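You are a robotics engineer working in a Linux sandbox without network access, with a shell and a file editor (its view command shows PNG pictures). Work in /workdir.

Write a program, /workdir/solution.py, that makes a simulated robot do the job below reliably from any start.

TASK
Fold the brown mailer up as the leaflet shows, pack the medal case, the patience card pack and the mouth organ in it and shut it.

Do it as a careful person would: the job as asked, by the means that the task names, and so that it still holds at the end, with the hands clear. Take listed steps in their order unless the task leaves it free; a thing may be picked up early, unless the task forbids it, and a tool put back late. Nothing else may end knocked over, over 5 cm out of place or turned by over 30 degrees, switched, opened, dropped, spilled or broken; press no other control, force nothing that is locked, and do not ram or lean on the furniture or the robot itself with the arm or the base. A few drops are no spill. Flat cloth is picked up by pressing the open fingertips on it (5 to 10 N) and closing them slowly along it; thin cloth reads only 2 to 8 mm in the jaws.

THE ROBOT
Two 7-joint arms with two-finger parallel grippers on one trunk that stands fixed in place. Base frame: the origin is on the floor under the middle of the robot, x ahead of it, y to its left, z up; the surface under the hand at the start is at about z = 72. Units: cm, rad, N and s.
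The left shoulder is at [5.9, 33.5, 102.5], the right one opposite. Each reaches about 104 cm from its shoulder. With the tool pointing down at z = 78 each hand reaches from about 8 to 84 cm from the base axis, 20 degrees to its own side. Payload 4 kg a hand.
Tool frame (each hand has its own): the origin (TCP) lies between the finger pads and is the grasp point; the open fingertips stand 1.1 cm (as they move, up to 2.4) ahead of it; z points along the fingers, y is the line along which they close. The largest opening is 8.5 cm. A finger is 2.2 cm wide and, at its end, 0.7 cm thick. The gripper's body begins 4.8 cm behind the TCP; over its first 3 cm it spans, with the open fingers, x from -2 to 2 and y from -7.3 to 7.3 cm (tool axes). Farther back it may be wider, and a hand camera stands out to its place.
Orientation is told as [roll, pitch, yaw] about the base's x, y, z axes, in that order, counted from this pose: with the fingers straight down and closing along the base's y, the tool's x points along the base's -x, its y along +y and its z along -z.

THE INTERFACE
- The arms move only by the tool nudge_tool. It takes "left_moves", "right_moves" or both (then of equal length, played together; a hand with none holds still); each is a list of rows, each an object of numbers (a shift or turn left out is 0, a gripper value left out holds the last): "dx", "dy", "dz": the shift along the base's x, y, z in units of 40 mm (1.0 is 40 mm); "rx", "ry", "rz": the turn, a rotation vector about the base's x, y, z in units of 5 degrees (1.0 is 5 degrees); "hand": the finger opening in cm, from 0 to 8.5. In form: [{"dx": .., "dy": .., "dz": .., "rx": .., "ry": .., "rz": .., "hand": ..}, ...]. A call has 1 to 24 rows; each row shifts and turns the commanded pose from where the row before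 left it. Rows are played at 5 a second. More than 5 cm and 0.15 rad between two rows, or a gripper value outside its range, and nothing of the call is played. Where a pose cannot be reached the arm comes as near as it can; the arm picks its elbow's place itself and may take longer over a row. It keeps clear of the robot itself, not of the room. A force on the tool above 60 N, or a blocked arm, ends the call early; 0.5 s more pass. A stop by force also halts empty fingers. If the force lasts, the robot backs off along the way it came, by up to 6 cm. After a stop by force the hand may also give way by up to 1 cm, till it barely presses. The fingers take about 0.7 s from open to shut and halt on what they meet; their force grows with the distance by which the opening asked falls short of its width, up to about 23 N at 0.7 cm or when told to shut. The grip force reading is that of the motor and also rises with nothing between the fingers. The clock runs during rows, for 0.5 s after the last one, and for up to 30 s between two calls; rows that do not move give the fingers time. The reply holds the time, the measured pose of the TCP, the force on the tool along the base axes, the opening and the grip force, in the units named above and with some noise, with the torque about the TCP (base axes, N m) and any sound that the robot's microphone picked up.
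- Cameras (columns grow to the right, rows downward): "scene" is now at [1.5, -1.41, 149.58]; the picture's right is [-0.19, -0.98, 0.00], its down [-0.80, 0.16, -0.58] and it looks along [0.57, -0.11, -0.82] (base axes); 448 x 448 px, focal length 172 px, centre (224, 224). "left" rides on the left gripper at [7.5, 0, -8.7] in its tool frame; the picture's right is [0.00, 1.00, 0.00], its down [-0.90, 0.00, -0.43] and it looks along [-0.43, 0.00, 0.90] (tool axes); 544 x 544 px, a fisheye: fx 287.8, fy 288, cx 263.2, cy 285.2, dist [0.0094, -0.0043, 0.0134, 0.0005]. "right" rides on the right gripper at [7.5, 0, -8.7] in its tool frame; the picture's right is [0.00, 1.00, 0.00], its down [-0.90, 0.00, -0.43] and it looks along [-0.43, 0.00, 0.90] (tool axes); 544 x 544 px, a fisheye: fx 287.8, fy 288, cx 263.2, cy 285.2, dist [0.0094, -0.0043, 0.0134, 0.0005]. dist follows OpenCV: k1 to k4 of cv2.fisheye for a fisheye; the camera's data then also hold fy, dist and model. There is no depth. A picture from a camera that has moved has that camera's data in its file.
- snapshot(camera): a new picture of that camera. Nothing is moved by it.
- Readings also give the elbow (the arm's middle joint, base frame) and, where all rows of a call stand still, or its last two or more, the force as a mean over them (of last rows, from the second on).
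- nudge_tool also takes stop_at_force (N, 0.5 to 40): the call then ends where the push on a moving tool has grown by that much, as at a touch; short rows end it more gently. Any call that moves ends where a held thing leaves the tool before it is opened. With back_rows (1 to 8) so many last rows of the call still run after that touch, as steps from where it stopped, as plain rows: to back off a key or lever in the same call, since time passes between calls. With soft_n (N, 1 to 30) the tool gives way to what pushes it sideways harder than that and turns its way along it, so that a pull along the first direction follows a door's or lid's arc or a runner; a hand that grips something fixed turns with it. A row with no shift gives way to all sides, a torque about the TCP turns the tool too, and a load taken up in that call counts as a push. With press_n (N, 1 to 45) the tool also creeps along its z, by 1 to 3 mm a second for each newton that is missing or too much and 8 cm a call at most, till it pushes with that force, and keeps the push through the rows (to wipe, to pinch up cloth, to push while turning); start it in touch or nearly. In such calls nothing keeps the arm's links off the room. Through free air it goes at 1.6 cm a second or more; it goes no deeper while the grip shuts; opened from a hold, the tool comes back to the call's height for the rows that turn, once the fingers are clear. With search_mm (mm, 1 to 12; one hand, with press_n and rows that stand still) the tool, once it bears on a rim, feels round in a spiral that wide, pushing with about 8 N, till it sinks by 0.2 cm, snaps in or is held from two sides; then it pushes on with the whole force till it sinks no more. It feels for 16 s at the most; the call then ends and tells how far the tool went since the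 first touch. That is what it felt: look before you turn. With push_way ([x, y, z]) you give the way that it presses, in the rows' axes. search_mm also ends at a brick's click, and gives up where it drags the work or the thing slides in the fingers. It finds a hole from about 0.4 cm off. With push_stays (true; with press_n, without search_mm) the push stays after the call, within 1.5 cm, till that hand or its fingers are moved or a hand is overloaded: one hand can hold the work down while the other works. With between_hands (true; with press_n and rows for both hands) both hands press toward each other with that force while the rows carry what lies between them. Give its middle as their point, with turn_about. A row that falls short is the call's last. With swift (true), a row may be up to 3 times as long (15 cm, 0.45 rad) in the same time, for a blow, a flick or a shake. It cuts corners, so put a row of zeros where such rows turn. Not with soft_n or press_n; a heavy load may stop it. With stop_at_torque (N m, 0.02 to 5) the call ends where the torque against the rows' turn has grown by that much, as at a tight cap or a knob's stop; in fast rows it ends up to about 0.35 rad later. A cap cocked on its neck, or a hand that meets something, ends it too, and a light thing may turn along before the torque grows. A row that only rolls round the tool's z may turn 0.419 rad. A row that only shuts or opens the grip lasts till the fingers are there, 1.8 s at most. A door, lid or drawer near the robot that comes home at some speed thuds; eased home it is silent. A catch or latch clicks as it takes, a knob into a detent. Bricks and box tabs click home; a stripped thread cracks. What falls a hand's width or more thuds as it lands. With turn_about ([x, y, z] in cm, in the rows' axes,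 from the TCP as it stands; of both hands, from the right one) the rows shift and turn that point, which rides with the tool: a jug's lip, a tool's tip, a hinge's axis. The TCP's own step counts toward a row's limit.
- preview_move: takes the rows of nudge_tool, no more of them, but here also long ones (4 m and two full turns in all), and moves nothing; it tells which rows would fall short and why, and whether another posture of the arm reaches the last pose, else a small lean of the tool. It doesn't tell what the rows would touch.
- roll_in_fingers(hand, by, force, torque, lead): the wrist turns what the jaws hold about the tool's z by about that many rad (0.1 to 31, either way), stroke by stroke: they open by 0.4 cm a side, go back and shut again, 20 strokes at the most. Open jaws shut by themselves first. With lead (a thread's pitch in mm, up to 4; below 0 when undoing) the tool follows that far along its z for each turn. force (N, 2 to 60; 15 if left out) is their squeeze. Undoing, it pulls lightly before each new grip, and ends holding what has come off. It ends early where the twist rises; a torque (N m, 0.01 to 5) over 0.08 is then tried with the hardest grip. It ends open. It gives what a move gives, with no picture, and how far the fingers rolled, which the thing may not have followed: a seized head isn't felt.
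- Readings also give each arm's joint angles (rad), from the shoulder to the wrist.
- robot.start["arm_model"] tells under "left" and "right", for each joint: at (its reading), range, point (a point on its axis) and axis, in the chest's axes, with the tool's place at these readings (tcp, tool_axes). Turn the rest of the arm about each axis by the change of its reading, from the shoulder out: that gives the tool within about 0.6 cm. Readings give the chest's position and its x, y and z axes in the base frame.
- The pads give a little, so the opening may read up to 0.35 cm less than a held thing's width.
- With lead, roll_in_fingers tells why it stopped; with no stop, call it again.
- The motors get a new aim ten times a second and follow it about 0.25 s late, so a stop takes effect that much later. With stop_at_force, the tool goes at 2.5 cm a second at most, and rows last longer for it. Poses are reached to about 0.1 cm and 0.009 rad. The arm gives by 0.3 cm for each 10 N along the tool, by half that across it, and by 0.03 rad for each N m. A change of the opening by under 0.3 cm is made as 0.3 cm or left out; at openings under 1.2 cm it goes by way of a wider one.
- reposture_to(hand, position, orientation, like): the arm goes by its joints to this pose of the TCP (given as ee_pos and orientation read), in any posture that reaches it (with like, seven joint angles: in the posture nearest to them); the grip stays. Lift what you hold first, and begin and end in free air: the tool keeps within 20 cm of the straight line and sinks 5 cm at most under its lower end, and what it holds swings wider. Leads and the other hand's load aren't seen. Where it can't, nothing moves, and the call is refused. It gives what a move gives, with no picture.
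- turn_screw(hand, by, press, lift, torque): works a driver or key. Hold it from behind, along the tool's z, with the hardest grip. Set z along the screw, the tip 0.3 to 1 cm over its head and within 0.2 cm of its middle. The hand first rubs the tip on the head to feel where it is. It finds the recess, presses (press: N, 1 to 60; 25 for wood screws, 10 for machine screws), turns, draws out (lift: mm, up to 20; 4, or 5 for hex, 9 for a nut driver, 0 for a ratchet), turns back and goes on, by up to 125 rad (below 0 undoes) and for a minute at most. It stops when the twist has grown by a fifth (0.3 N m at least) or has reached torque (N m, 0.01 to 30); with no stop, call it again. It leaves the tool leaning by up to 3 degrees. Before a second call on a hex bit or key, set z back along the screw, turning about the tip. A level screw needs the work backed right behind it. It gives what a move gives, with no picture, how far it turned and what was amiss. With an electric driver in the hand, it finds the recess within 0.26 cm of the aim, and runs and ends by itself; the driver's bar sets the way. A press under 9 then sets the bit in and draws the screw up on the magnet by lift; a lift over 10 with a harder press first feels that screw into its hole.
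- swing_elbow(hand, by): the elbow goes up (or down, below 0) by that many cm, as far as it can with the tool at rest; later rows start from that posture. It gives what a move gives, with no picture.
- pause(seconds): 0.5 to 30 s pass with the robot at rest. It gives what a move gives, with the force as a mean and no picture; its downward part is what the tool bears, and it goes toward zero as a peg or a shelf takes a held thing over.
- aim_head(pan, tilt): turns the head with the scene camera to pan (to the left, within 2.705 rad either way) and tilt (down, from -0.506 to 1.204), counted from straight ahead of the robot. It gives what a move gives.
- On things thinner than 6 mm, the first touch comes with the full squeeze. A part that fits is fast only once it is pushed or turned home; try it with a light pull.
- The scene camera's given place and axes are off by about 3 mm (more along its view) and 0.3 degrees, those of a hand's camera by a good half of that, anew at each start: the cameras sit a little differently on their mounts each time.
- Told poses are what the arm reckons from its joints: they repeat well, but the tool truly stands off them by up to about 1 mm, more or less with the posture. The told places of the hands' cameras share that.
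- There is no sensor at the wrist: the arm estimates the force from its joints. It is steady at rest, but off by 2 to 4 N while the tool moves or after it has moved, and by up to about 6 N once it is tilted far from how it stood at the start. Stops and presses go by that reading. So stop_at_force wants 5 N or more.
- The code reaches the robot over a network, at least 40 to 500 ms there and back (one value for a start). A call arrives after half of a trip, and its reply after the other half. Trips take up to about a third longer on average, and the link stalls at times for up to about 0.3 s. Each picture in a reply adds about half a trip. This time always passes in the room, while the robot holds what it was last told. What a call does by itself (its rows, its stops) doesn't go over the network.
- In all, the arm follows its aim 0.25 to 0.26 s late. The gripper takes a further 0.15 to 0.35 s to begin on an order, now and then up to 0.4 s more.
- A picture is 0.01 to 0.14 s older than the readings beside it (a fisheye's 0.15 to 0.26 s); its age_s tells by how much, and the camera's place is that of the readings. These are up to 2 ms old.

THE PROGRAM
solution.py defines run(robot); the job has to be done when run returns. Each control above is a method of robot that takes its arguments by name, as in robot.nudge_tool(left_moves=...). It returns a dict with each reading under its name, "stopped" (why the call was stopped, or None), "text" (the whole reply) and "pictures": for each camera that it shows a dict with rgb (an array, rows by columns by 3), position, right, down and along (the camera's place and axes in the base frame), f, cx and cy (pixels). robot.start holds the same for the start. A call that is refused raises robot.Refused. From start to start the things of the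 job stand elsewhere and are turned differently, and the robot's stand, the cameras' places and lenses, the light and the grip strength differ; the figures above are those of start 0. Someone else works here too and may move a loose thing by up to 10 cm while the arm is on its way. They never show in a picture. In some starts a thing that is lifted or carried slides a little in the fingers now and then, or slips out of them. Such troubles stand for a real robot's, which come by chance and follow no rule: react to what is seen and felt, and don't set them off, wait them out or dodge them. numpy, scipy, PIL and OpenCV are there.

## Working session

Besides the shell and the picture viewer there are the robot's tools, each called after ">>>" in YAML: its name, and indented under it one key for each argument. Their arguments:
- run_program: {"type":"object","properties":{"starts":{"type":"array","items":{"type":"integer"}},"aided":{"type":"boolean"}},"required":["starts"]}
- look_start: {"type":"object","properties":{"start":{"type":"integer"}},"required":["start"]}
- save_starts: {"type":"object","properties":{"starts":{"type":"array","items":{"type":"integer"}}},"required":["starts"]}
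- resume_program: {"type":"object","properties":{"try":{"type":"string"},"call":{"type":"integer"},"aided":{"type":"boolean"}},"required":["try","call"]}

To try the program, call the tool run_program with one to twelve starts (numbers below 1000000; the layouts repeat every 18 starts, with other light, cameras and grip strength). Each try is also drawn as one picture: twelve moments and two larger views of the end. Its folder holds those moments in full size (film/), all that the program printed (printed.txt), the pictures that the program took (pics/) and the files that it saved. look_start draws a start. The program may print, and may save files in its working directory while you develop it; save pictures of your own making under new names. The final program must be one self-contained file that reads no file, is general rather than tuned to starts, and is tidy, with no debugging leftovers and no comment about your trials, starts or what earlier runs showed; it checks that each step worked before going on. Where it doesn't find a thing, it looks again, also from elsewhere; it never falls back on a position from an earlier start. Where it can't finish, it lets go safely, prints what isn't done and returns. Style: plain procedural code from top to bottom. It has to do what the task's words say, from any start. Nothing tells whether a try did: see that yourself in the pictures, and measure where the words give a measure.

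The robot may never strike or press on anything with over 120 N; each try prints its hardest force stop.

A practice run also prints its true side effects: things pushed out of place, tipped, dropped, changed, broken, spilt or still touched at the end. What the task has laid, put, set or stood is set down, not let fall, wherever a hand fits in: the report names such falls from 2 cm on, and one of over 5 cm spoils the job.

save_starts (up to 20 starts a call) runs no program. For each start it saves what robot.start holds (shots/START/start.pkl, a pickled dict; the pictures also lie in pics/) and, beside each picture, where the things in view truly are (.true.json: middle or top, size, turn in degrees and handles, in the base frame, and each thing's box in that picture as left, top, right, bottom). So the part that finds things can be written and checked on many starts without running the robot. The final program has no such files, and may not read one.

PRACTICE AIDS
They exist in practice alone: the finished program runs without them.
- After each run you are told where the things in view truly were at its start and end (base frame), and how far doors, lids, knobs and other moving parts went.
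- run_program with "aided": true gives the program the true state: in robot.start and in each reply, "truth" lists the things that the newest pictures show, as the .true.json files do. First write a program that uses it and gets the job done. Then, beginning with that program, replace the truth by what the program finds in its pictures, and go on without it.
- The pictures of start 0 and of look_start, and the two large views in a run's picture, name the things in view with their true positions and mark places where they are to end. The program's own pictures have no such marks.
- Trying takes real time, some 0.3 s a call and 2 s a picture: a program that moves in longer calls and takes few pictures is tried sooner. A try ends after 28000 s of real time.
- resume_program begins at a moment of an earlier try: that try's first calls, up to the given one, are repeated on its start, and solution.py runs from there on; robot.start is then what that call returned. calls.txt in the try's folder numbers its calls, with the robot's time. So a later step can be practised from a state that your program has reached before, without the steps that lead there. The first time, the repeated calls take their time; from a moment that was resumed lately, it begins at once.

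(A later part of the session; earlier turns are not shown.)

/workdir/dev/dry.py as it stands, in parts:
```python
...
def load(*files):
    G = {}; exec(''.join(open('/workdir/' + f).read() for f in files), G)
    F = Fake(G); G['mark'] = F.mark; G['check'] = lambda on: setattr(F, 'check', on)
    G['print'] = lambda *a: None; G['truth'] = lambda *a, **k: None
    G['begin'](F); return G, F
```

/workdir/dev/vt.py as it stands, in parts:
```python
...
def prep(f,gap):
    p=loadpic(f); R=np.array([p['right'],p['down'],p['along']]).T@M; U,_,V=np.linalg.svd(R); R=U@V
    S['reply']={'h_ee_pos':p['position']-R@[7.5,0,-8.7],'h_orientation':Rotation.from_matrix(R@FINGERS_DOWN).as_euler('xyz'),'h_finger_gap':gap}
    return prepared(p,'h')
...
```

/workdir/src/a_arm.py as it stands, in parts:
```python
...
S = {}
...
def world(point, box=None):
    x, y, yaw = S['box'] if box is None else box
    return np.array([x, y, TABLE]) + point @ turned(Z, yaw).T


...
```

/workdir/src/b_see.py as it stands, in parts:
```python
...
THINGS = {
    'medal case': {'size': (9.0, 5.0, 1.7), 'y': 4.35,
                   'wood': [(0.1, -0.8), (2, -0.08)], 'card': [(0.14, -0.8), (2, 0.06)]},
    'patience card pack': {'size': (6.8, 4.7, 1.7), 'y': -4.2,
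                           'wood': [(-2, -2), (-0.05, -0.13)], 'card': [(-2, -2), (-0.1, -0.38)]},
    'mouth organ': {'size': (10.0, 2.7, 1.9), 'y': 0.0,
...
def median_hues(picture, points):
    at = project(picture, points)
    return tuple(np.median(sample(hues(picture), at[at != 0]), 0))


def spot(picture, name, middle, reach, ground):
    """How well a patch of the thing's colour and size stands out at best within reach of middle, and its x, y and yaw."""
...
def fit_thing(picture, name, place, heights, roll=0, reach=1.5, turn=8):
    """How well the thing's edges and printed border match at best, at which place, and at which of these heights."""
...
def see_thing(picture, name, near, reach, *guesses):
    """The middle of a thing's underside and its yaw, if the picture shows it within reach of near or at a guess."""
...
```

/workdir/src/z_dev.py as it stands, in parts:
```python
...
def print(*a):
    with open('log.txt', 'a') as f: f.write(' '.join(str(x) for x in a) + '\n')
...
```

View /tmp/in_075.png

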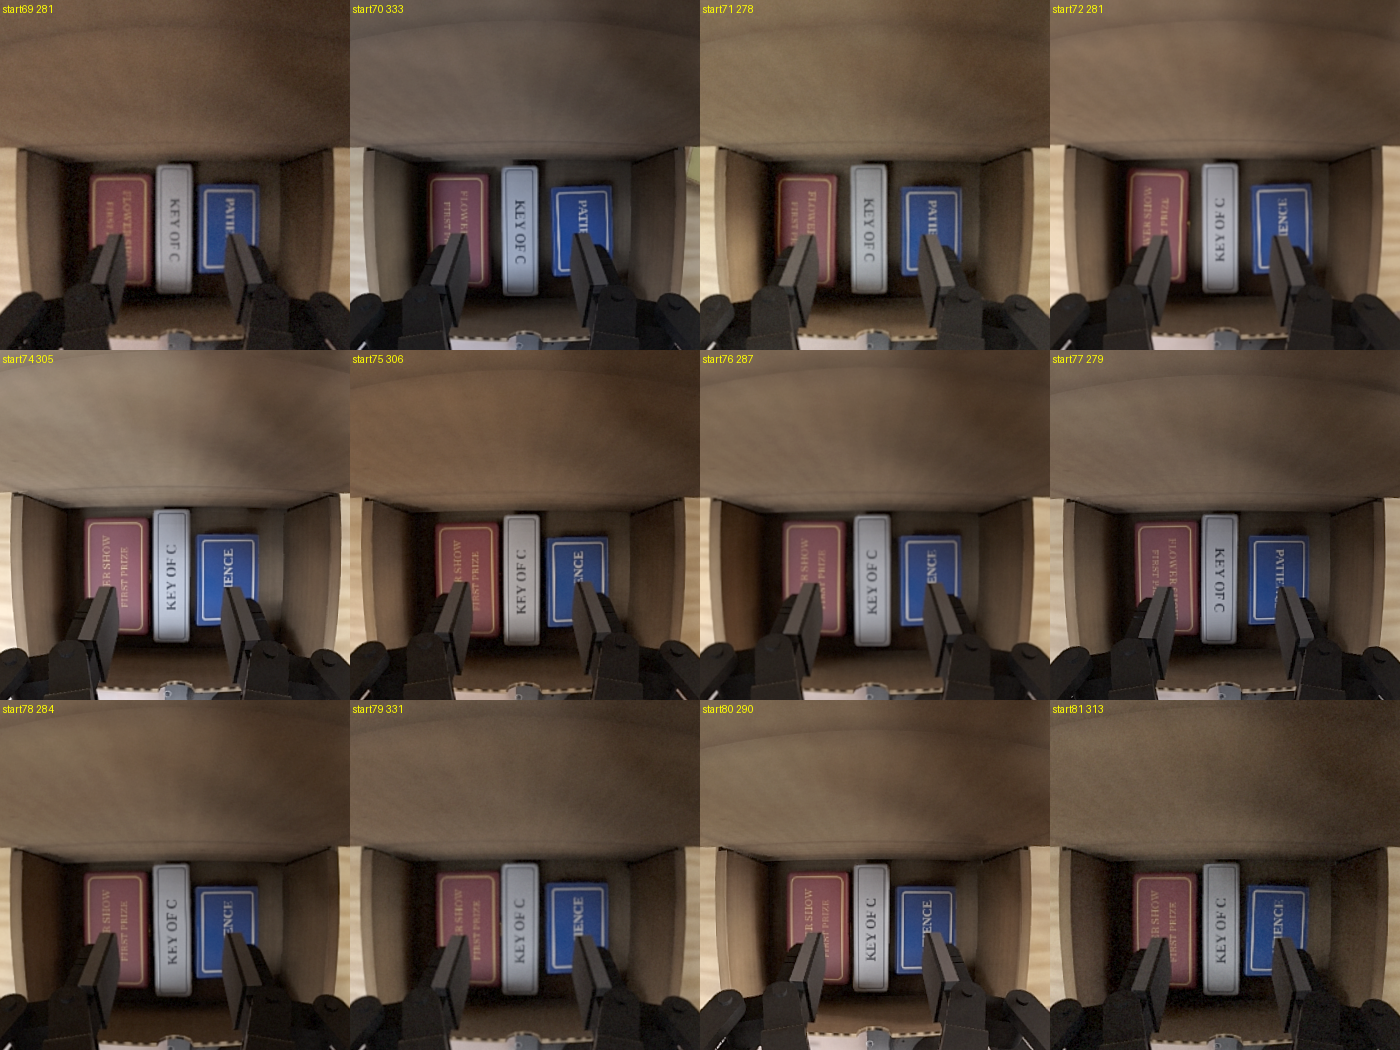

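View /tmp/end_075.png

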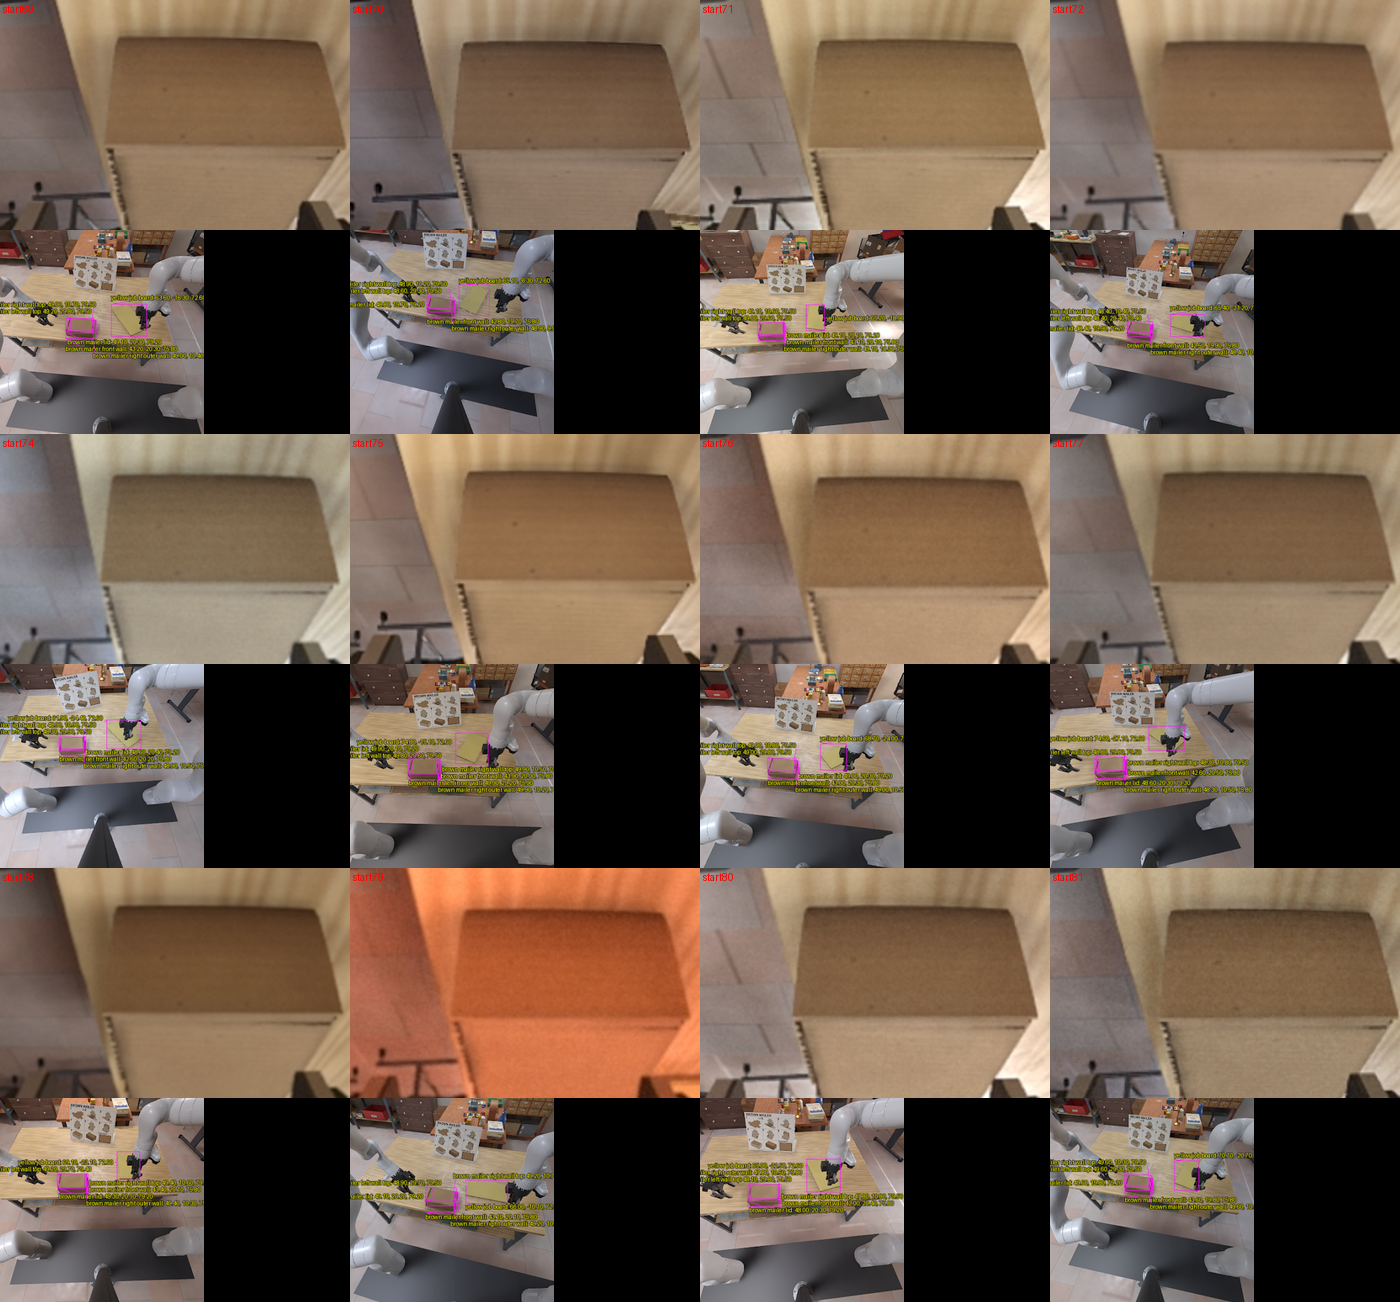

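```bash
cd /workdir; cat dev/vt.py; python3 - <<'E'
import glob,numpy as np,re
from PIL import Image
rows=[]
for d in sorted(glob.glob('runs/06[5-9]_*')+glob.glob('runs/070_*')+glob.glob('runs/075_*')):
    out=[]
    for cam in ('left','right'):
        f=sorted(glob.glob(d+f'/pics/*_{cam}.png'))
        if len(f)<10: continue
        a=np.asarray(Image.open(f[1]).convert('RGB'),float)[60:330,120:420]
        m=np.median(a.reshape(-1,3),0); out.append((cam[0],m.astype(int).tolist(),round(np.log(m[0]/m[1]),2),round(np.log(m[1]/m[2]),2)))
    if out: print(d[5:],*out)
E
```

```text
import sys,glob,time; sys.path.insert(0,'/workdir/dev')
from looks import *
G={}; exec(''.join(open(f).read() for f in sorted(glob.glob('/workdir/src/[a-f]_*.py'))),G); S=G['S']; globals().update({k:v for k,v in G.items() if k not in ('S','__builtins__')})
M=np.array([[0,1,0],[-.9,0,-.43],[-.43,0,.9]]); M=M/np.linalg.norm(M,axis=1)[:,None]
def prep(f,gap):
    p=loadpic(f); R=np.array([p['right'],p['down'],p['along']]).T@M; U,_,V=np.linalg.svd(R); R=U@V
    S['reply']={'h_ee_pos':p['position']-R@[7.5,0,-8.7],'h_orientation':Rotation.from_matrix(R@FINGERS_DOWN).as_euler('xyz'),'h_finger_gap':gap}
    return prepared(p,'h')
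def pics(l): return [prep(f,l['gaps'][c=='right']) for f,c in zip(l['files'],l['cams']) if c!='scene']
def overlay(p,box,outlines,faces,col=(0,255,0),im=None):
    im=np.ascontiguousarray(p['rgb'][:,:,::-1]) if im is None else im
    pts,_=visible_edges(p,box,outlines,faces,0.6)
    for z in project(p,world(pts,box)): im[int(z.imag):int(z.imag)+2,int(z.real):int(z.real)+2]=col
    return im
065_start40 ('l', [158, 142, 119], np.float64(0.11), np.float64(0.18)) ('r', [159, 136, 105], np.float64(0.16), np.float64(0.26))
065_start41 ('l', [144, 115, 87], np.float64(0.22), np.float64(0.28)) ('r', [152, 128, 98], np.float64(0.17), np.float64(0.27))
065_start42 ('l', [184, 165, 143], np.float64(0.11), np.float64(0.14)) ('r', [191, 170, 133], np.float64(0.12), np.float64(0.25))
065_start43 ('l', [148, 129, 99], np.float64(0.14), np.float64(0.26)) ('r', [145, 119, 85], np.float64(0.2), np.float64(0.34))
065_start44 ('l', [150, 136, 113], np.float64(0.1), np.float64(0.19)) ('r', [163, 151, 116], np.float64(0.08), np.float64(0.26))
065_start45 ('l', [184, 162, 137], np.float64(0.13), np.float64(0.17)) ('r', [200, 169, 128], np.float64(0.17), np.float64(0.28))
065_start46 ('l', [162, 151, 131], np.float64(0.07), np.float64(0.14)) ('r', [148, 131, 99], np.float64(0.12), np.float64(0.28))
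065_start47 ('l', [131, 125, 111], np.float64(0.05), np.float64(0.12)) ('r', [157, 142, 112], np.float64(0.1), np.float64(0.24))
065_start48 ('l', [180, 160, 131], np.float64(0.12), np.float64(0.2)) ('r', [183, 162, 117], np.float64(0.12), np.float64(0.33))
065_start49 ('l', [185, 168, 143], np.float64(0.1), np.float64(0.16)) ('r', [177, 159, 117], np.float64(0.11), np.float64(0.31))
065_start50 ('l', [141, 121, 97], np.float64(0.15), np.float64(0.22)) ('r', [151, 129, 98], np.float64(0.16), np.float64(0.27))
065_start51 ('l', [176, 167, 140], np.float64(0.05), np.float64(0.18)) ('r', [126, 110, 80], np.float64(0.14), np.float64(0.32))
068_start1004 ('l', [196, 175, 146], np.float64(0.11), np.float64(0.18)) ('r', [161, 146, 113], np.float64(0.1), np.float64(0.26))
068_start20005 ('l', [185, 165, 145], np.float64(0.11), np.float64(0.13)) ('r', [133, 118, 91], np.float64(0.12), np.float64(0.26))
068_start300010 ('l', [189, 172, 148], np.float64(0.09), np.float64(0.15)) ('r', [181, 156, 123], np.float64(0.15), np.float64(0.24))
068_start4013 ('l', [157, 131, 105], np.float64(0.18), np.float64(0.22)) ('r', [134, 115, 86], np.float64(0.15), np.float64(0.29))
068_start50020 ('l', [163, 146, 126], np.float64(0.11), np.float64(0.15)) ('r', [148, 126, 96], np.float64(0.16), np.float64(0.27))
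068_start52 ('l', [160, 130, 100], np.float64(0.21), np.float64(0.26)) ('r', [146, 121, 91], np.float64(0.19), np.float64(0.28))
068_start53 ('l', [212, 197, 177], np.float64(0.07), np.float64(0.11)) ('r', [206, 187, 146], np.float64(0.1), np.float64(0.25))
068_start54 ('l', [190, 175, 156], np.float64(0.08), np.float64(0.11)) ('r', [188, 162, 126], np.float64(0.15), np.float64(0.25))
068_start55 ('l', [195, 183, 159], np.float64(0.06), np.float64(0.14)) ('r', [175, 159, 119], np.float64(0.1), np.float64(0.29))
068_start56 ('l', [192, 164, 128], np.float64(0.16), np.float64(0.25)) ('r', [170, 147, 103], np.float64(0.15), np.float64(0.36))
068_start57 ('l', [194, 170, 139], np.float64(0.13), np.float64(0.2)) ('r', [172, 145, 107], np.float64(0.17), np.float64(0.3))
068_start777777 ('l', [173, 159, 141], np.float64(0.08), np.float64(0.12)) ('r', [172, 159, 122], np.float64(0.08), np.float64(0.26))
069_start37 ('l', [166, 144, 118], np.float64(0.14), np.float64(0.2)) ('r', [140, 121, 93], np.float64(0.15), np.float64(0.26))
069_start41 ('l', [144, 115, 87], np.float64(0.22), np.float64(0.28)) ('r', [152, 129, 98], np.float64(0.16), np.float64(0.27))
069_start55 ('l', [195, 183, 159], np.float64(0.06), np.float64(0.14)) ('r', [175, 159, 119], np.float64(0.1), np.float64(0.29))
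070_start58 ('l', [134, 115, 91], np.float64(0.15), np.float64(0.23)) ('r', [136, 112, 83], np.float64(0.19), np.float64(0.3))
070_start59 ('l', [150, 139, 116], np.float64(0.08), np.float64(0.18)) ('r', [154, 134, 107], np.float64(0.14), np.float64(0.23))
070_start60 ('l', [153, 129, 106], np.float64(0.17), np.float64(0.2)) ('r', [146, 121, 94], np.float64(0.19), np.float64(0.25))
070_start61 ('l', [167, 149, 113], np.float64(0.11), np.float64(0.28)) ('r', [151, 124, 86], np.float64(0.2), np.float64(0.37))
070_start62 ('l', [192, 171, 143], np.float64(0.12), np.float64(0.18)) ('r', [154, 134, 104], np.float64(0.14), np.float64(0.25))
070_start63 ('l', [146, 118, 87], np.float64(0.21), np.float64(0.3)) ('r', [145, 117, 85], np.float64(0.21), np.float64(0.32))
070_start64 ('l', [135, 113, 84], np.float64(0.18), np.float64(0.3)) ('r', [145, 118, 86], np.float64(0.21), np.float64(0.32))
070_start65 ('l', [160, 136, 111], np.float64(0.16), np.float64(0.2)) ('r', [139, 123, 96], np.float64(0.12), np.float64(0.25))
070_start66 ('l', [171, 150, 120], np.float64(0.13), np.float64(0.22)) ('r', [154, 133, 93], np.float64(0.15), np.float64(0.36))
070_start67 ('l', [138, 124, 110], np.float64(0.11), np.float64(0.12)) ('r', [170, 149, 118], np.float64(0.13), np.float64(0.23))
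070_start68 ('l', [159, 126, 93], np.float64(0.23), np.float64(0.3)) ('r', [134, 115, 83], np.float64(0.15), np.float64(0.33))
070_start73 ('l', [158, 140, 118], np.float64(0.12), np.float64(0.17)) ('r', [142, 120, 85], np.float64(0.17), np.float64(0.34))
075_start69 ('l', [154, 129, 102], np.float64(0.18), np.float64(0.23)) ('r', [139, 114, 78], np.float64(0.2), np.float64(0.38))
075_start70 ('l', [141, 122, 104], np.float64(0.14), np.float64(0.16)) ('r', [138, 124, 99], np.float64(0.11), np.float64(0.23))
075_start71 ('l', [188, 161, 124], np.float64(0.16), np.float64(0.26)) ('r', [159, 139, 99], np.float64(0.13), np.float64(0.34))
075_start72 ('l', [174, 150, 122], np.float64(0.15), np.float64(0.21)) ('r', [194, 163, 123], np.float64(0.17), np.float64(0.28))
075_start74 ('l', [197, 189, 171], np.float64(0.04), np.float64(0.1)) ('r', [217, 196, 152], np.float64(0.1), np.float64(0.25))
075_start75 ('l', [177, 144, 108], np.float64(0.21), np.float64(0.29)) ('r', [177, 138, 96], np.float64(0.25), np.float64(0.36))
075_start76 ('l', [190, 156, 122], np.float64(0.2), np.float64(0.25)) ('r', [186, 156, 115], np.float64(0.18), np.float64(0.3))
075_start77 ('l', [165, 145, 118], np.float64(0.13), np.float64(0.21)) ('r', [163, 138, 111], np.float64(0.17), np.float64(0.22))
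075_start78 ('l', [172, 143, 109], np.float64(0.18), np.float64(0.27)) ('r', [172, 143, 105], np.float64(0.18), np.float64(0.31))
075_start79 ('l', [253, 131, 79], np.float64(0.66), np.float64(0.51)) ('r', [153, 129, 96], np.float64(0.17), np.float64(0.3))
075_start80 ('l', [185, 155, 125], np.float64(0.18), np.float64(0.22)) ('r', [151, 130, 98], np.float64(0.15), np.float64(0.28))
075_start81 ('l', [162, 142, 115], np.float64(0.13), np.float64(0.21)) ('r', [142, 122, 90], np.float64(0.15), np.float64(0.3))
```

```bash
cd /workdir; ls shots | tr '\n' ' '; cat > dev/camstat.py <<'E'
import glob,sys,numpy as np,cv2,os
lo,hi=int(sys.argv[1]),int(sys.argv[2]); rows=[]
for d in glob.glob('/workdir/shots/*'):
    n=int(os.path.basename(d))
    if not lo<=n<hi: continue
    for cam in ('left','right'):
        f=glob.glob(d+f'/pics/*_{cam}.png')
        if not f: continue
        a=cv2.imread(f[0])[:,:,::-1].astype(np.float32)[40:400,60:480]
        m=np.median(a.reshape(-1,3),0); g=a.mean(-1)
        noise=np.median(np.abs(g-cv2.GaussianBlur(g,(0,0),1)))
        d1=np.hypot(*np.gradient(cv2.GaussianBlur(g,(0,0),0.7))); d2=np.hypot(*np.gradient(cv2.GaussianBlur(g,(0,0),2.5)))
        rows.append((n,cam,m.mean(),np.log(m[0]/m[1]),np.log(m[1]/m[2]),noise,np.percentile(d1,99.7)/np.percentile(d2,99.7),(a>=254).any(-1).mean()))
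v=np.array([r[2:] for r in rows]); med=np.median(v,0); sd=1.48*np.median(np.abs(v-med),0)+[0,0,0,0,0,0.03]
print(len(rows),'med',med.round(2),'sd',sd.round(2),'min',v.min(0).round(2),'max',v.max(0).round(2))
for r,z in sorted(zip(rows,(v-med)/sd),key=lambda t:t[0][0]):
    if np.abs(z).max()>3.2: print(r[:2],np.round(r[2:],2),z.round(1))
E
python3 dev/camstat.py 0 1000000
```

```text
0 1 10 11 12 13 14 15 16 17 2 3 4 5 6 7 8 9 36 med [131.     0.15   0.25   0.87   2.07   0.  ] sd [15.29  0.05  0.06  0.26  0.13  0.03] min [9.133e+01 6.000e-02 1.400e-01 5.300e-01 1.740e+00 0.000e+00] max [176.67   0.37   0.37   1.46   2.49   0.2 ]
(9, 'left') [170.33   0.37   0.26   0.97   2.19   0.2 ] [2.6 4.7 0.2 0.4 1.  6.6]
(16, 'right') [91.33  0.18  0.32  0.64  2.49  0.  ] [-2.6  0.5  1.2 -0.9  3.3  0. ]
```

>>> save_starts:
  starts: [2000,2001,2002,2003,2004,2005,2006,2007,2008,2009,2010,2011,2012,2013,2014,2015,2016,2017,2018,2019]

```text
shots/2000: start.pkl, pics/000_scene.true.json, pics/000_right.true.json, pics/000_left.true.json
shots/2001: start.pkl, pics/000_scene.true.json, pics/000_right.true.json, pics/000_left.true.json
shots/2002: start.pkl, pics/000_scene.true.json, pics/000_right.true.json, pics/000_left.true.json
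shots/2003: start.pkl, pics/000_scene.true.json, pics/000_right.true.json, pics/000_left.true.json
shots/2004: start.pkl, pics/000_scene.true.json, pics/000_right.true.json, pics/000_left.true.json
shots/2005: start.pkl, pics/000_scene.true.json, pics/000_right.true.json, pics/000_left.true.json
shots/2006: start.pkl, pics/000_scene.true.json, pics/000_right.true.json, pics/000_left.true.json
shots/2007: start.pkl, pics/000_scene.true.json, pics/000_right.true.json, pics/000_left.true.json
shots/2008: start.pkl, pics/000_scene.true.json, pics/000_right.true.json, pics/000_left.true.json
shots/2009: start.pkl, pics/000_scene.true.json, pics/000_right.true.json, pics/000_left.true.json
shots/2010: start.pkl, pics/000_scene.true.json, pics/000_right.true.json, pics/000_left.true.json
shots/2011: start.pkl, pics/000_scene.true.json, pics/000_right.true.json, pics/000_left.true.json
shots/2012: start.pkl, pics/000_scene.true.json, pics/000_right.true.json, pics/000_left.true.json
shots/2013: start.pkl, pics/000_scene.true.json, pics/000_right.true.json, pics/000_left.true.json
shots/2014: start.pkl, pics/000_scene.true.json, pics/000_right.true.json, pics/000_left.true.json
shots/2015: start.pkl, pics/000_scene.true.json, pics/000_right.true.json, pics/000_left.true.json
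shots/2016: start.pkl, pics/000_scene.true.json, pics/000_right.true.json, pics/000_left.true.json
shots/2017: start.pkl, pics/000_scene.true.json, pics/000_right.true.json, pics/000_left.true.json
shots/2018: start.pkl, pics/000_scene.true.json, pics/000_right.true.json, pics/000_left.true.json
shots/2019: start.pkl, pics/000_scene.true.json, pics/000_right.true.json, pics/000_left.true.json
```

```bash
cd /workdir; python3 dev/camstat.py 0 1000000
```

```text
76 med [132.83   0.14   0.23   0.85   2.09   0.  ] sd [19.24  0.04  0.05  0.24  0.17  0.03] min [8.30e+01 6.00e-02 1.00e-02 5.30e-01 1.74e+00 0.00e+00] max [2.0433e+02 3.7000e-01 3.7000e-01 1.4900e+00 2.4900e+00 2.0000e-01]
(9, 'left') [170.33   0.37   0.26   0.97   2.19   0.2 ] [1.9 5.1 0.7 0.5 0.6 6.6]
(2001, 'right') [1.0367e+02 1.1000e-01 1.0000e-02 6.9000e-01 2.0800e+00 0.0000e+00] [-1.5 -0.6 -4.1 -0.7 -0.   0. ]
(2002, 'left') [2.0433e+02 1.4000e-01 1.9000e-01 8.4000e-01 2.0200e+00 1.9000e-01] [ 3.7 -0.  -0.7 -0.1 -0.4  6.5]
(2002, 'right') [1.94e+02 1.40e-01 2.00e-01 1.00e+00 1.78e+00 1.30e-01] [ 3.2 -0.1 -0.6  0.6 -1.8  4.4]
```

```bash
cd /workdir; python3 - <<'E'
import cv2,numpy as np,glob
fs=['shots/9/pics/000_left.png','shots/2001/pics/000_right.png','shots/2002/pics/000_right.png']+[sorted(glob.glob('runs/075_start79/pics/*_left.png'))[i] for i in (0,1)]+[sorted(glob.glob('runs/070_start61/pics/*_left.png'))[1]]
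ims=[cv2.resize(cv2.imread(f),(400,400),interpolation=cv2.INTER_AREA) for f in fs]
cv2.imwrite('/tmp/a.png',np.vstack([np.hstack(ims[:3]),np.hstack(ims[3:])]))
E
ls runs/075_start79/pics | tail -70 | tr '\n' ' '; cat runs/075_start79/pics/000_left.json | head -c 900; cat dev/looks.py; cat dev/verify.py
```

```text
257_right.json 257_right.png 265_left.json 265_left.png 266_right.json 266_right.png 270_right.json 270_right.png 273_right.json 273_right.png 276_right.json 276_right.png 279_right.json 279_right.png 285_left.json 285_left.png 286_right.json 286_right.png 289_left.json 289_left.png 290_right.json 290_right.png 297_left.json 297_left.png 298_right.json 298_right.png 303_right.json 303_right.png 306_right.json 306_right.png 309_right.json 309_right.png 312_right.json 312_right.png 317_left.json 317_left.png 318_right.json 318_right.png 321_left.json 321_left.png 322_right.json 322_right.png 330_left.json 330_left.png 331_right.json 331_right.png 335_left.json 335_left.png 336_right.json 336_right.png 345_left.json 345_left.png 346_right.json 346_right.png 352_left.json 352_left.png 353_right.json 353_right.png 364_left.json 364_left.png 365_right.json 365_right.png 372_left.json 372_left.png 373_right.json 373_right.png 383_left.json 383_left.png 384_right.json 384_right.png {"position": [45.41, 35.51, 110.42], "right": [-0.0, 1.0, -0.0007], "down": [0.9028, 0.0003, 0.43], "along": [0.43, -0.0007, -0.9028], "f": 287.8, "cx": 263.2, "cy": 285.2, "fy": 288.0, "dist": [0.0094, -0.0043, 0.0134, 0.0005], "model": "fisheye", "age_s": 0.227}import sys,json,glob,cv2,numpy as np
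def loadpic(p):
    c=json.load(open(p[:-4]+'.json')); c={k:(np.array(v) if isinstance(v,list) else v) for k,v in c.items()}; c['rgb']=cv2.imread(p)[:,:,::-1].copy(); return c
def looks(run):
    d=sorted(glob.glob('/workdir/runs/'+run+'*'))[-1]; L=[json.loads(l) for l in open(d+'/looks.jsonl')]
    files=[f for f in sorted(glob.glob(d+'/pics/*.png')) if not f.split('/')[-1].startswith('000')]
    need=sum(len(l['cams']) for l in L); files=files[-need:] if len(files)>need else files; i=0
    for l in L:
        l['files']=files[i:i+len(l['cams'])]; i+=len(l['cams'])
        assert all(c in f for c,f in zip(l['cams'],l['files'])),(l['cams'],l['files'])
    return L
def sheet(ims,out='/workdir/pics/s.png',w=4,size=380):
    ims=[cv2.resize(i,(size,size),interpolation=cv2.INTER_AREA) for i in ims]
    while len(ims)%w: ims.append(ims[0]*0)
    cv2.imwrite(out,np.vstack([np.hstack(ims[i:i+w]) for i in range(0,len(ims),w)]))
if __name__=='__main__':
    L=looks(sys.argv[1]); ims=[]
    for k in map(int,sys.argv[2:]):
        for f in L[k]['files']:
            im=cv2.imread(f); cv2.putText(im,f"{k} {L[k]['tag']} {f.split('_')[-1][0]}",(5,25),0,0.9,(0,255,255),2); ims.append(im)
    sheet(ims)
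import sys,glob,re,json,numpy as np
from PIL import Image,ImageDraw
tag=sys.argv[1]
ds=sorted(glob.glob(f'/workdir/runs/{tag}_start*'),key=lambda d:int(d.split('start')[-1]))
def sheet(ims,name,cols=4):
    w,h=ims[0].size; W=Image.new('RGB',(w*cols,h*((len(ims)+cols-1)//cols)))
    for i,im in enumerate(ims): W.paste(im,(i%cols*w,i//cols*h))
    W.save(name)
ins,ends=[],[]
for d in ds:
    rs=sorted(glob.glob(d+'/pics/*_right.json')); ls=sorted(glob.glob(d+'/pics/*_left.png'))
    # last right picture taken from over the open mailer
    c=[]
    for f in rs:
        j=json.load(open(f)); p=j['position']
        if 15<p[1]<25 and p[2]<102 and j['along'][2]<-0.5: c.append((f,p,j['along']))
    best=[x for x in c if abs(x[1][1]-20)<1.5 and abs(x[2][1])<0.1]
    f=best[-1][0].replace('.json','.png')
    im=Image.open(f).convert('RGB').crop((90,80,440,430)); im=im.point(lambda v:int(255*(v/255)**0.7)); ImageDraw.Draw(im).text((3,3),d.split('_')[-1]+' '+f[-13:-10],fill='yellow'); ins.append(im)
    a=Image.open(ls[-1]).convert('RGB').crop((150,150,380,380)).resize((175*2,175*2)).crop((0,50,350,280))
    b=Image.open(d+'/film.png').convert('RGB').crop((160,660,480,980)); s=b.size[0]/448
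    b=b.resize((204,204),Image.LANCZOS)
    im=Image.new('RGB',(350,434)); im.paste(a,(0,0)); im.paste(b,(0,230)); im=im.point(lambda v:int(255*(v/255)**0.8)); ImageDraw.Draw(im).text((3,3),d.split('_')[-1],fill='red'); ends.append(im)
sheet(ins,f'/tmp/in_{tag}.png'); sheet(ends,f'/tmp/end_{tag}.png')
```

View /tmp/a.png

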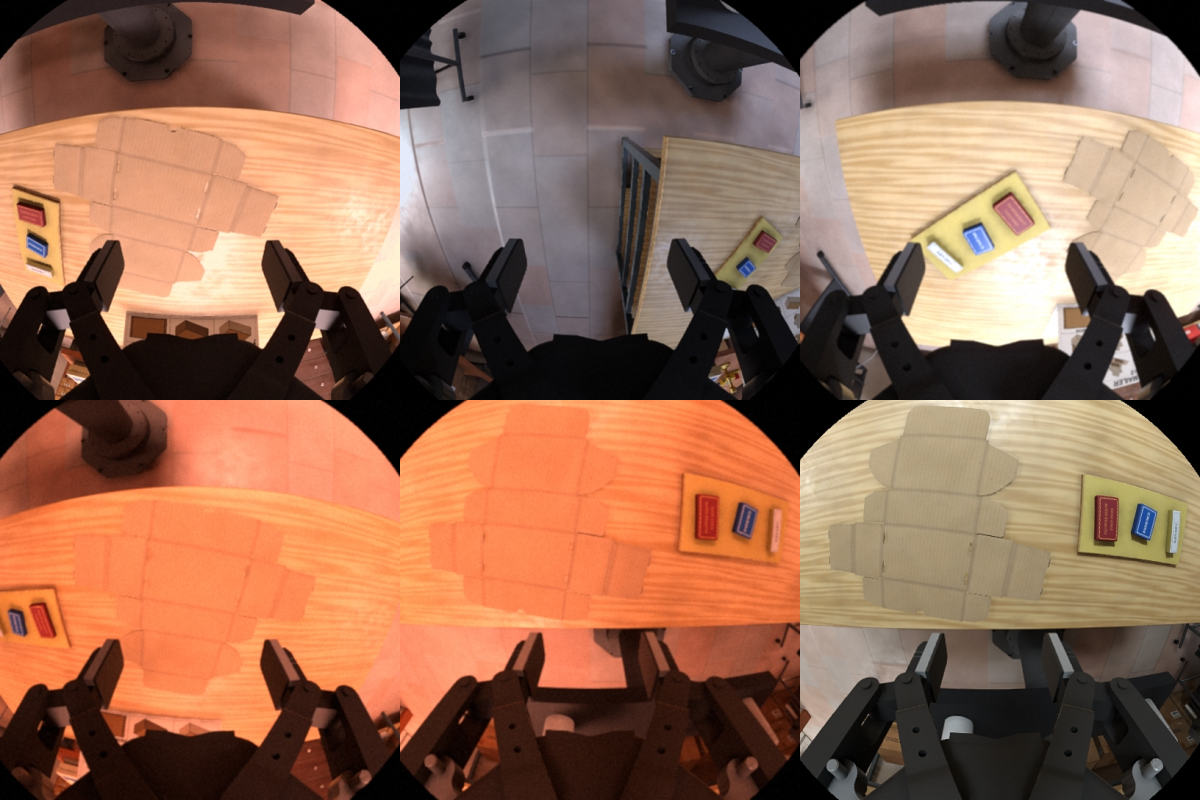

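```bash
cd /workdir; nproc; python3 - <<'E'
import glob,json,numpy as np
for f in sorted(glob.glob('runs/075_start69/pics/*_right.json'))[-32:]:
    j=json.load(open(f)); print(f[-14:-11],np.round(j['position'],1),np.round(j['along'],2))
E
cat dev/rp.py
```

```text
2
134 [ 38.7  25.4 101.8] [ 0.46 -0.16 -0.87]
145 [ 45.4 -23.3 106.7] [-0.31  0.31 -0.9 ]
152 [ 45.4 -23.3 106.7] [-0.31  0.31 -0.9 ]
169 [ 50.2  12.1 101.8] [-0.13  0.47 -0.87]
180 [ 47.6 -17.9 106.7] [-0.43  0.   -0.9 ]
186 [ 67.5 -19.1 108.9] [-0.43  0.   -0.9 ]
189 [ 57.1 -23.9  94. ] [-0.02  0.03 -1.  ]
193 [ 56.8 -24.   89.9] [-0.02  0.02 -1.  ]
196 [ 56.9 -24.   86.9] [-0.02  0.02 -1.  ]
202 [49.8 -4.4 95. ] [-0.03  0.32 -0.95]
206 [51.7 17.2 95.1] [-0.03  0.31 -0.95]
215 [51.9 17.3 95.1] [-0.03  0.31 -0.95]
219 [ 67.5 -18.9 108.8] [-0.42  0.   -0.91]
223 [ 64.3 -18.5  94.2] [-0.01  0.02 -1.  ]
226 [ 64.2 -18.4  89.9] [-0.01  0.02 -1.  ]
229 [ 64.2 -18.4  86.8] [-0.01  0.03 -1.  ]
235 [49.7  4.1 95.1] [-0.03 -0.3  -0.95]
239 [52.  23.1 95.1] [-0.03 -0.3  -0.95]
248 [52.  23.1 95.2] [-0.03 -0.3  -0.95]
252 [ 67.6 -19.  108.7] [-0.43  0.   -0.9 ]
255 [ 73.2 -13.5  94. ] [-0.02  0.02 -1.  ]
259 [ 73.3 -13.5  90.4] [-0.02  0.02 -1.  ]
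262 [ 73.2 -13.6  87.4] [-0.02  0.02 -1.  ]
268 [49.7 -0.1 95.4] [-0.03  0.01 -1.  ]
272 [51.8 20.2 95.5] [-0.02  0.   -1.  ]
281 [51.8 20.4 95.4] [-0.03 -0.   -1.  ]
286 [49.6 -0.  95.5] [-0.02  0.   -1.  ]
296 [ 50.8  12.1 110.5] [ 0.09  0.33 -0.94]
303 [51.8 -8.3 90.3] [-0.08  0.94 -0.34]
315 [43.4  7.5 85.1] [ 0.    0.65 -0.76]
323 [ 40.  -25.6 106.8] [-0.01  0.43 -0.9 ]
334 [ 40.1 -25.5 106.8] [-0.01  0.43 -0.9 ]
"""sheet of right-camera pictures: run, first index, [count]"""
import sys,glob
from PIL import Image,ImageDraw
d=glob.glob('/workdir/runs/'+sys.argv[1])[0]; n=int(sys.argv[3]) if len(sys.argv)>3 else 12
fs=[f for f in sorted(glob.glob(d+'/pics/*_right.png')) if int(f.split('/')[-1][:3])>=int(sys.argv[2])]
left={int(f.split('/')[-1][:3])+1 for f in glob.glob(d+'/pics/*_left.png')}
if len(sys.argv)<5: fs=[f for f in fs if int(f.split('/')[-1][:3]) not in left]
fs=fs[:n]; W=Image.new('RGB',(4*350,((len(fs)+3)//4)*290))
for i,f in enumerate(fs):
    im=Image.open(f).convert('RGB').crop((40,30,504,414)).resize((350,290)); ImageDraw.Draw(im).text((3,3),f.split('/')[-1],fill='red'); W.paste(im,(i%4*350,i//4*290))
W.save('/tmp/a.png'); print([f.split('/')[-1][:3] for f in fs])
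```

```bash
cd /workdir; cat > dev/cast.py <<'E'
import sys,json,glob; sys.path.insert(0,'/workdir/dev')
import vt; from vt import *
CASTS={'none':(1,1,1),'red':(1.7,1.0,0.82),'blue':(0.75,1,1.6),'green':(0.85,1.5,0.85),'magenta':(1.25,0.75,1.25),'bright':(1.6,1.6,1.6),'dark':(0.45,0.45,0.45)}
_load=vt.loadpic; CAST=[np.ones(3)]
def load(f):
    p=_load(f); rng=np.random.default_rng(0); a=p['rgb']*CAST[0]
    if CAST[0].max()<0.6: a=a+rng.normal(0,1.2,a.shape)
    p['rgb']=np.clip(np.rint(a),0,255).astype(np.uint8); return p
vt.loadpic=load
def sequence(run):
    fs=sorted(glob.glob(f'/workdir/runs/{run}/pics/*_right.json')); js=[json.load(open(f)) for f in fs]
    v=[i for i,j in enumerate(js) if abs(j['position'][2]-108.8)<0.5 and abs(j['position'][1]+19)<0.5]
    assert len(v)==3,v
    return js[v[0]]['position'][0]-27.5,[[f.replace('.json','.png') for f in fs[i:i+7]] for i in v]
for run in sys.argv[2:]:
    edge,seq=sequence('075_start'+run); base={}
    for cast in ['none']+sys.argv[1].split(','):
        CAST[0]=np.array(CASTS[cast],float); S.update(edge=edge,wood=None,box=np.array([edge+9,20,0.])); line=f'{run} {cast:7s}'
        for name,fs in zip(THINGS,seq):
            w=THINGS[name]['size'][1]
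            def d(r,k):
                if cast=='none': base[name,k]=r
                b=base[name,k]
                return 'LOST' if not r else f"{np.linalg.norm(r[0][:2]-b[0][:2]):.1f}"+('' if r[0][2]==b[0][2] else 'GROUND')
            p=prep(fs[0],8.5); r=see_thing(p,name,np.array([edge+25,-19,100.]),36); s0=spot(p,name,np.array([edge+25,-19,100.]),36,'wood')[0]; line+=f' |{s0:.2f} '+d(r,0); b=base[name,0]
            p=prep(fs[1],8.5); r=see_thing(p,name,b[0],13,np.r_[b[0][:2],b[1]]); line+=' '+d(r,1); b=base[name,1]
            m=[fit_thing(prep(f,w+2.4),name,np.r_[b[0][:2],b[1]],[b[0][2]-72])[0] for f in fs[2:4]]; line+=f' g{min(m):.2f}'
            p=prep(fs[6],w+2); S['card']=median_hues(p,world(np.linspace((5.75,-7,9),(5.75,7,9))))
            sc,patch=spot(p,name,S['box'],9,'card'); m=fit_thing(p,name,patch,[0.3])[0]; line+=f' c{sc:.2f} {m:.2f}'
        print(line,flush=True)
E
time (python3 dev/cast.py red,blue,green,magenta,bright,dark 69 72 > /tmp/c1 & python3 dev/cast.py red,blue,green,magenta,bright,dark 77 78 > /tmp/c2; wait); cat /tmp/c1 /tmp/c2
```

```text
69 none    |0.80 0.0 0.0 g0.27 c0.85 0.37 |1.00 0.0 0.0 g0.40 c0.96 0.48 |0.92 0.0 0.0 g0.38 c0.92 0.28
69 red     |0.81 0.0 0.1 g0.27 c0.89 0.39 |0.96 0.0 0.0 g0.39 c0.95 0.48 |0.90 0.0 0.0 g0.36 c0.83 0.28
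69 blue    |0.75 0.0 0.0 g0.27 c0.89 0.39 |1.00 0.0 0.0 g0.40 c0.96 0.48 |0.92 0.1 0.0 g0.38 c0.91 0.28
69 green   |0.83 0.0 0.0 g0.28 c0.58 0.16 |1.00 0.0 0.0 g0.40 c0.92 0.48 |0.93 0.0 0.0 g0.37 c0.90 0.28
69 magenta |0.73 0.0 0.0 g0.27 c0.86 0.40 |1.00 0.0 0.0 g0.40 c0.96 0.48 |0.93 0.0 0.0 g0.38 c0.90 0.28
69 bright  |0.79 0.0 0.1 g0.27 c0.76 0.36 |0.99 0.0 0.0 g0.40 c0.97 0.48 |0.92 0.0 0.0 g0.36 c0.93 0.28
69 dark    |0.81 0.0 0.1 g0.27 c0.83 0.30 |1.00 0.1 0.0 g0.37 c0.89 0.41 |0.92 0.0 0.0 g0.33 c0.85 0.24
72 none    |0.85 0.0 0.0 g0.32 c0.87 0.41 |0.99 0.0 0.0 g0.43 c0.98 0.50 |0.94 0.0 0.0 g0.41 c0.93 0.35
72 red     |0.87 0.0 0.0 g0.31 c0.91 0.41 |0.74 0.0 0.1GROUND g0.43 c0.98 0.50 |0.82 0.1 0.3GROUND g0.40 c0.81 0.35
72 blue    |0.84 0.0 0.0 g0.32 c0.91 0.42 |0.99 0.1 0.0 g0.43 c0.97 0.50 |0.80 LOST 0.0 g0.42 c0.91 0.35
72 green   |0.80 0.0 0.0 g0.30 c0.59 0.20 |0.99 0.0 0.1 g0.43 c0.94 0.50 |0.59 0.1 0.1 g0.41 c0.92 0.35
72 magenta |0.82 0.0 0.0 g0.31 c0.90 0.42 |0.99 0.0 0.1 g0.44 c0.98 0.50 |0.93 0.1 0.0 g0.41 c0.90 0.35
72 bright  |0.73 LOST 0.0 g0.31 c0.80 0.42 |0.97 0.0 0.0 g0.43 c0.98 0.50 |0.10 LOST 0.0 g0.37 c0.92 0.35
72 dark    |0.85 0.0 0.0 g0.29 c0.87 0.36 |0.99 0.0 0.1 g0.43 c0.92 0.45 |0.93 0.0 0.0 g0.38 c0.84 0.30
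77 none    |0.82 0.0 0.0 g0.35 c0.92 0.44 |1.00 0.0 0.0 g0.48 c0.99 0.52 |0.90 0.0 0.0 g0.46 c0.95 0.41
77 red     |0.86 0.0 0.0 g0.35 c0.96 0.43 |0.99 0.1 0.1 g0.48 c0.99 0.52 |0.90 0.0 0.0 g0.46 c0.81 0.40
77 blue    |0.74 0.0 0.0 g0.35 c0.95 0.44 |1.00 0.1 0.0 g0.48 c0.98 0.53 |0.60 LOST 0.0 g0.47 c0.92 0.41
77 green   |0.89 0.0 0.0 g0.36 c0.59 0.17 |1.00 0.0 0.0 g0.48 c0.95 0.52 |0.91 0.0 0.0 g0.46 c0.89 0.40
77 magenta |0.71 0.0 0.0 g0.35 c0.95 0.44 |1.00 0.0 0.0 g0.48 c0.97 0.52 |0.90 0.0 0.0 g0.46 c0.91 0.40
77 bright  |0.81 0.0 0.0 g0.35 c0.81 0.44 |1.00 0.1 0.0 g0.49 c0.99 0.52 |0.89 0.0 0.0 g0.46 c0.96 0.41
77 dark    |0.82 0.1 0.0 g0.29 c0.92 0.36 |1.00 0.1 0.0 g0.48 c0.94 0.45 |0.90 0.0 0.0 g0.41 c0.87 0.32
78 none    |0.80 0.0 0.0 g0.44 c0.90 0.42 |1.00 0.0 0.0 g0.43 c0.99 0.51 |0.96 0.0 0.0 g0.46 c0.92 0.36
78 red     |0.82 0.0 0.0 g0.45 c0.90 0.42 |0.98 0.0 0.0 g0.42 c0.98 0.51 |0.81 0.1 0.0 g0.46 c0.82 0.35
78 blue    |0.74 0.0 0.0 g0.44 c0.91 0.43 |1.00 0.0 0.1 g0.43 c0.97 0.51 |0.66 LOST 0.1 g0.47 c0.95 0.35
78 green   |0.84 0.0 0.0 g0.45 c0.49 0.19 |1.00 0.0 0.1 g0.43 c0.94 0.51 |0.58 LOST 0.0 g0.46 c0.92 0.35
78 magenta |0.71 0.0 0.0 g0.45 c0.89 0.42 |1.00 0.0 0.1 g0.43 c0.97 0.51 |0.95 0.0 0.0 g0.46 c0.94 0.34
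78 bright  |0.75 0.0 0.0 g0.45 c0.84 0.42 |0.99 0.0 0.0 g0.42 c0.99 0.51 |0.05 LOST 0.0 g0.39 c0.96 0.34
78 dark    |0.81 0.0 0.0 g0.47 c0.86 0.34 |1.00 0.0 0.0 g0.43 c0.92 0.43 |0.96 0.0 0.0 g0.44 c0.86 0.26
real	2m0.441s
user	3m55.703s
sys	0m0.720s
```

>>> save_starts:
  starts: [2020,2021,2022,2023,2024,2025,2026,2027,2028,2029,2030,2031,2032,2033,2034,2035,2036,2037,2038,2039]

```text
shots/2020: start.pkl, pics/000_scene.true.json, pics/000_right.true.json, pics/000_left.true.json
shots/2021: start.pkl, pics/000_scene.true.json, pics/000_right.true.json, pics/000_left.true.json
shots/2022: start.pkl, pics/000_scene.true.json, pics/000_right.true.json, pics/000_left.true.json
shots/2023: start.pkl, pics/000_scene.true.json, pics/000_right.true.json, pics/000_left.true.json
shots/2024: start.pkl, pics/000_scene.true.json, pics/000_right.true.json, pics/000_left.true.json
shots/2025: start.pkl, pics/000_scene.true.json, pics/000_right.true.json, pics/000_left.true.json
shots/2026: start.pkl, pics/000_scene.true.json, pics/000_right.true.json, pics/000_left.true.json
shots/2027: start.pkl, pics/000_scene.true.json, pics/000_right.true.json, pics/000_left.true.json
shots/2028: start.pkl, pics/000_scene.true.json, pics/000_right.true.json, pics/000_left.true.json
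shots/2029: start.pkl, pics/000_scene.true.json, pics/000_right.true.json, pics/000_left.true.json
shots/2030: start.pkl, pics/000_scene.true.json, pics/000_right.true.json, pics/000_left.true.json
shots/2031: start.pkl, pics/000_scene.true.json, pics/000_right.true.json, pics/000_left.true.json
shots/2032: start.pkl, pics/000_scene.true.json, pics/000_right.true.json, pics/000_left.true.json
shots/2033: start.pkl, pics/000_scene.true.json, pics/000_right.true.json, pics/000_left.true.json
shots/2034: start.pkl, pics/000_scene.true.json, pics/000_right.true.json, pics/000_left.true.json
shots/2035: start.pkl, pics/000_scene.true.json, pics/000_right.true.json, pics/000_left.true.json
shots/2036: start.pkl, pics/000_scene.true.json, pics/000_right.true.json, pics/000_left.true.json
shots/2037: start.pkl, pics/000_scene.true.json, pics/000_right.true.json, pics/000_left.true.json
shots/2038: start.pkl, pics/000_scene.true.json, pics/000_right.true.json, pics/000_left.true.json
shots/2039: start.pkl, pics/000_scene.true.json, pics/000_right.true.json, pics/000_left.true.json
```

>>> save_starts:
  starts: [2040,2041,2042,2043,2044,2045,2046,2047,2048,2049,2050,2051,2052,2053,2054,2055,2056,2057,2058,2059]

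```text
shots/2040: start.pkl, pics/000_scene.true.json, pics/000_right.true.json, pics/000_left.true.json
shots/2041: start.pkl, pics/000_scene.true.json, pics/000_right.true.json, pics/000_left.true.json
shots/2042: start.pkl, pics/000_scene.true.json, pics/000_right.true.json, pics/000_left.true.json
shots/2043: start.pkl, pics/000_scene.true.json, pics/000_right.true.json, pics/000_left.true.json
shots/2044: start.pkl, pics/000_scene.true.json, pics/000_right.true.json, pics/000_left.true.json
shots/2045: start.pkl, pics/000_scene.true.json, pics/000_right.true.json, pics/000_left.true.json
shots/2046: start.pkl, pics/000_scene.true.json, pics/000_right.true.json, pics/000_left.true.json
shots/2047: start.pkl, pics/000_scene.true.json, pics/000_right.true.json, pics/000_left.true.json
shots/2048: start.pkl, pics/000_scene.true.json, pics/000_right.true.json, pics/000_left.true.json
shots/2049: start.pkl, pics/000_scene.true.json, pics/000_right.true.json, pics/000_left.true.json
shots/2050: start.pkl, pics/000_scene.true.json, pics/000_right.true.json, pics/000_left.true.json
shots/2051: start.pkl, pics/000_scene.true.json, pics/000_right.true.json, pics/000_left.true.json
shots/2052: start.pkl, pics/000_scene.true.json, pics/000_right.true.json, pics/000_left.true.json
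shots/2053: start.pkl, pics/000_scene.true.json, pics/000_right.true.json, pics/000_left.true.json
shots/2054: start.pkl, pics/000_scene.true.json, pics/000_right.true.json, pics/000_left.true.json
shots/2055: start.pkl, pics/000_scene.true.json, pics/000_right.true.json, pics/000_left.true.json
shots/2056: start.pkl, pics/000_scene.true.json, pics/000_right.true.json, pics/000_left.true.json
shots/2057: start.pkl, pics/000_scene.true.json, pics/000_right.true.json, pics/000_left.true.json
shots/2058: start.pkl, pics/000_scene.true.json, pics/000_right.true.json, pics/000_left.true.json
shots/2059: start.pkl, pics/000_scene.true.json, pics/000_right.true.json, pics/000_left.true.json
```

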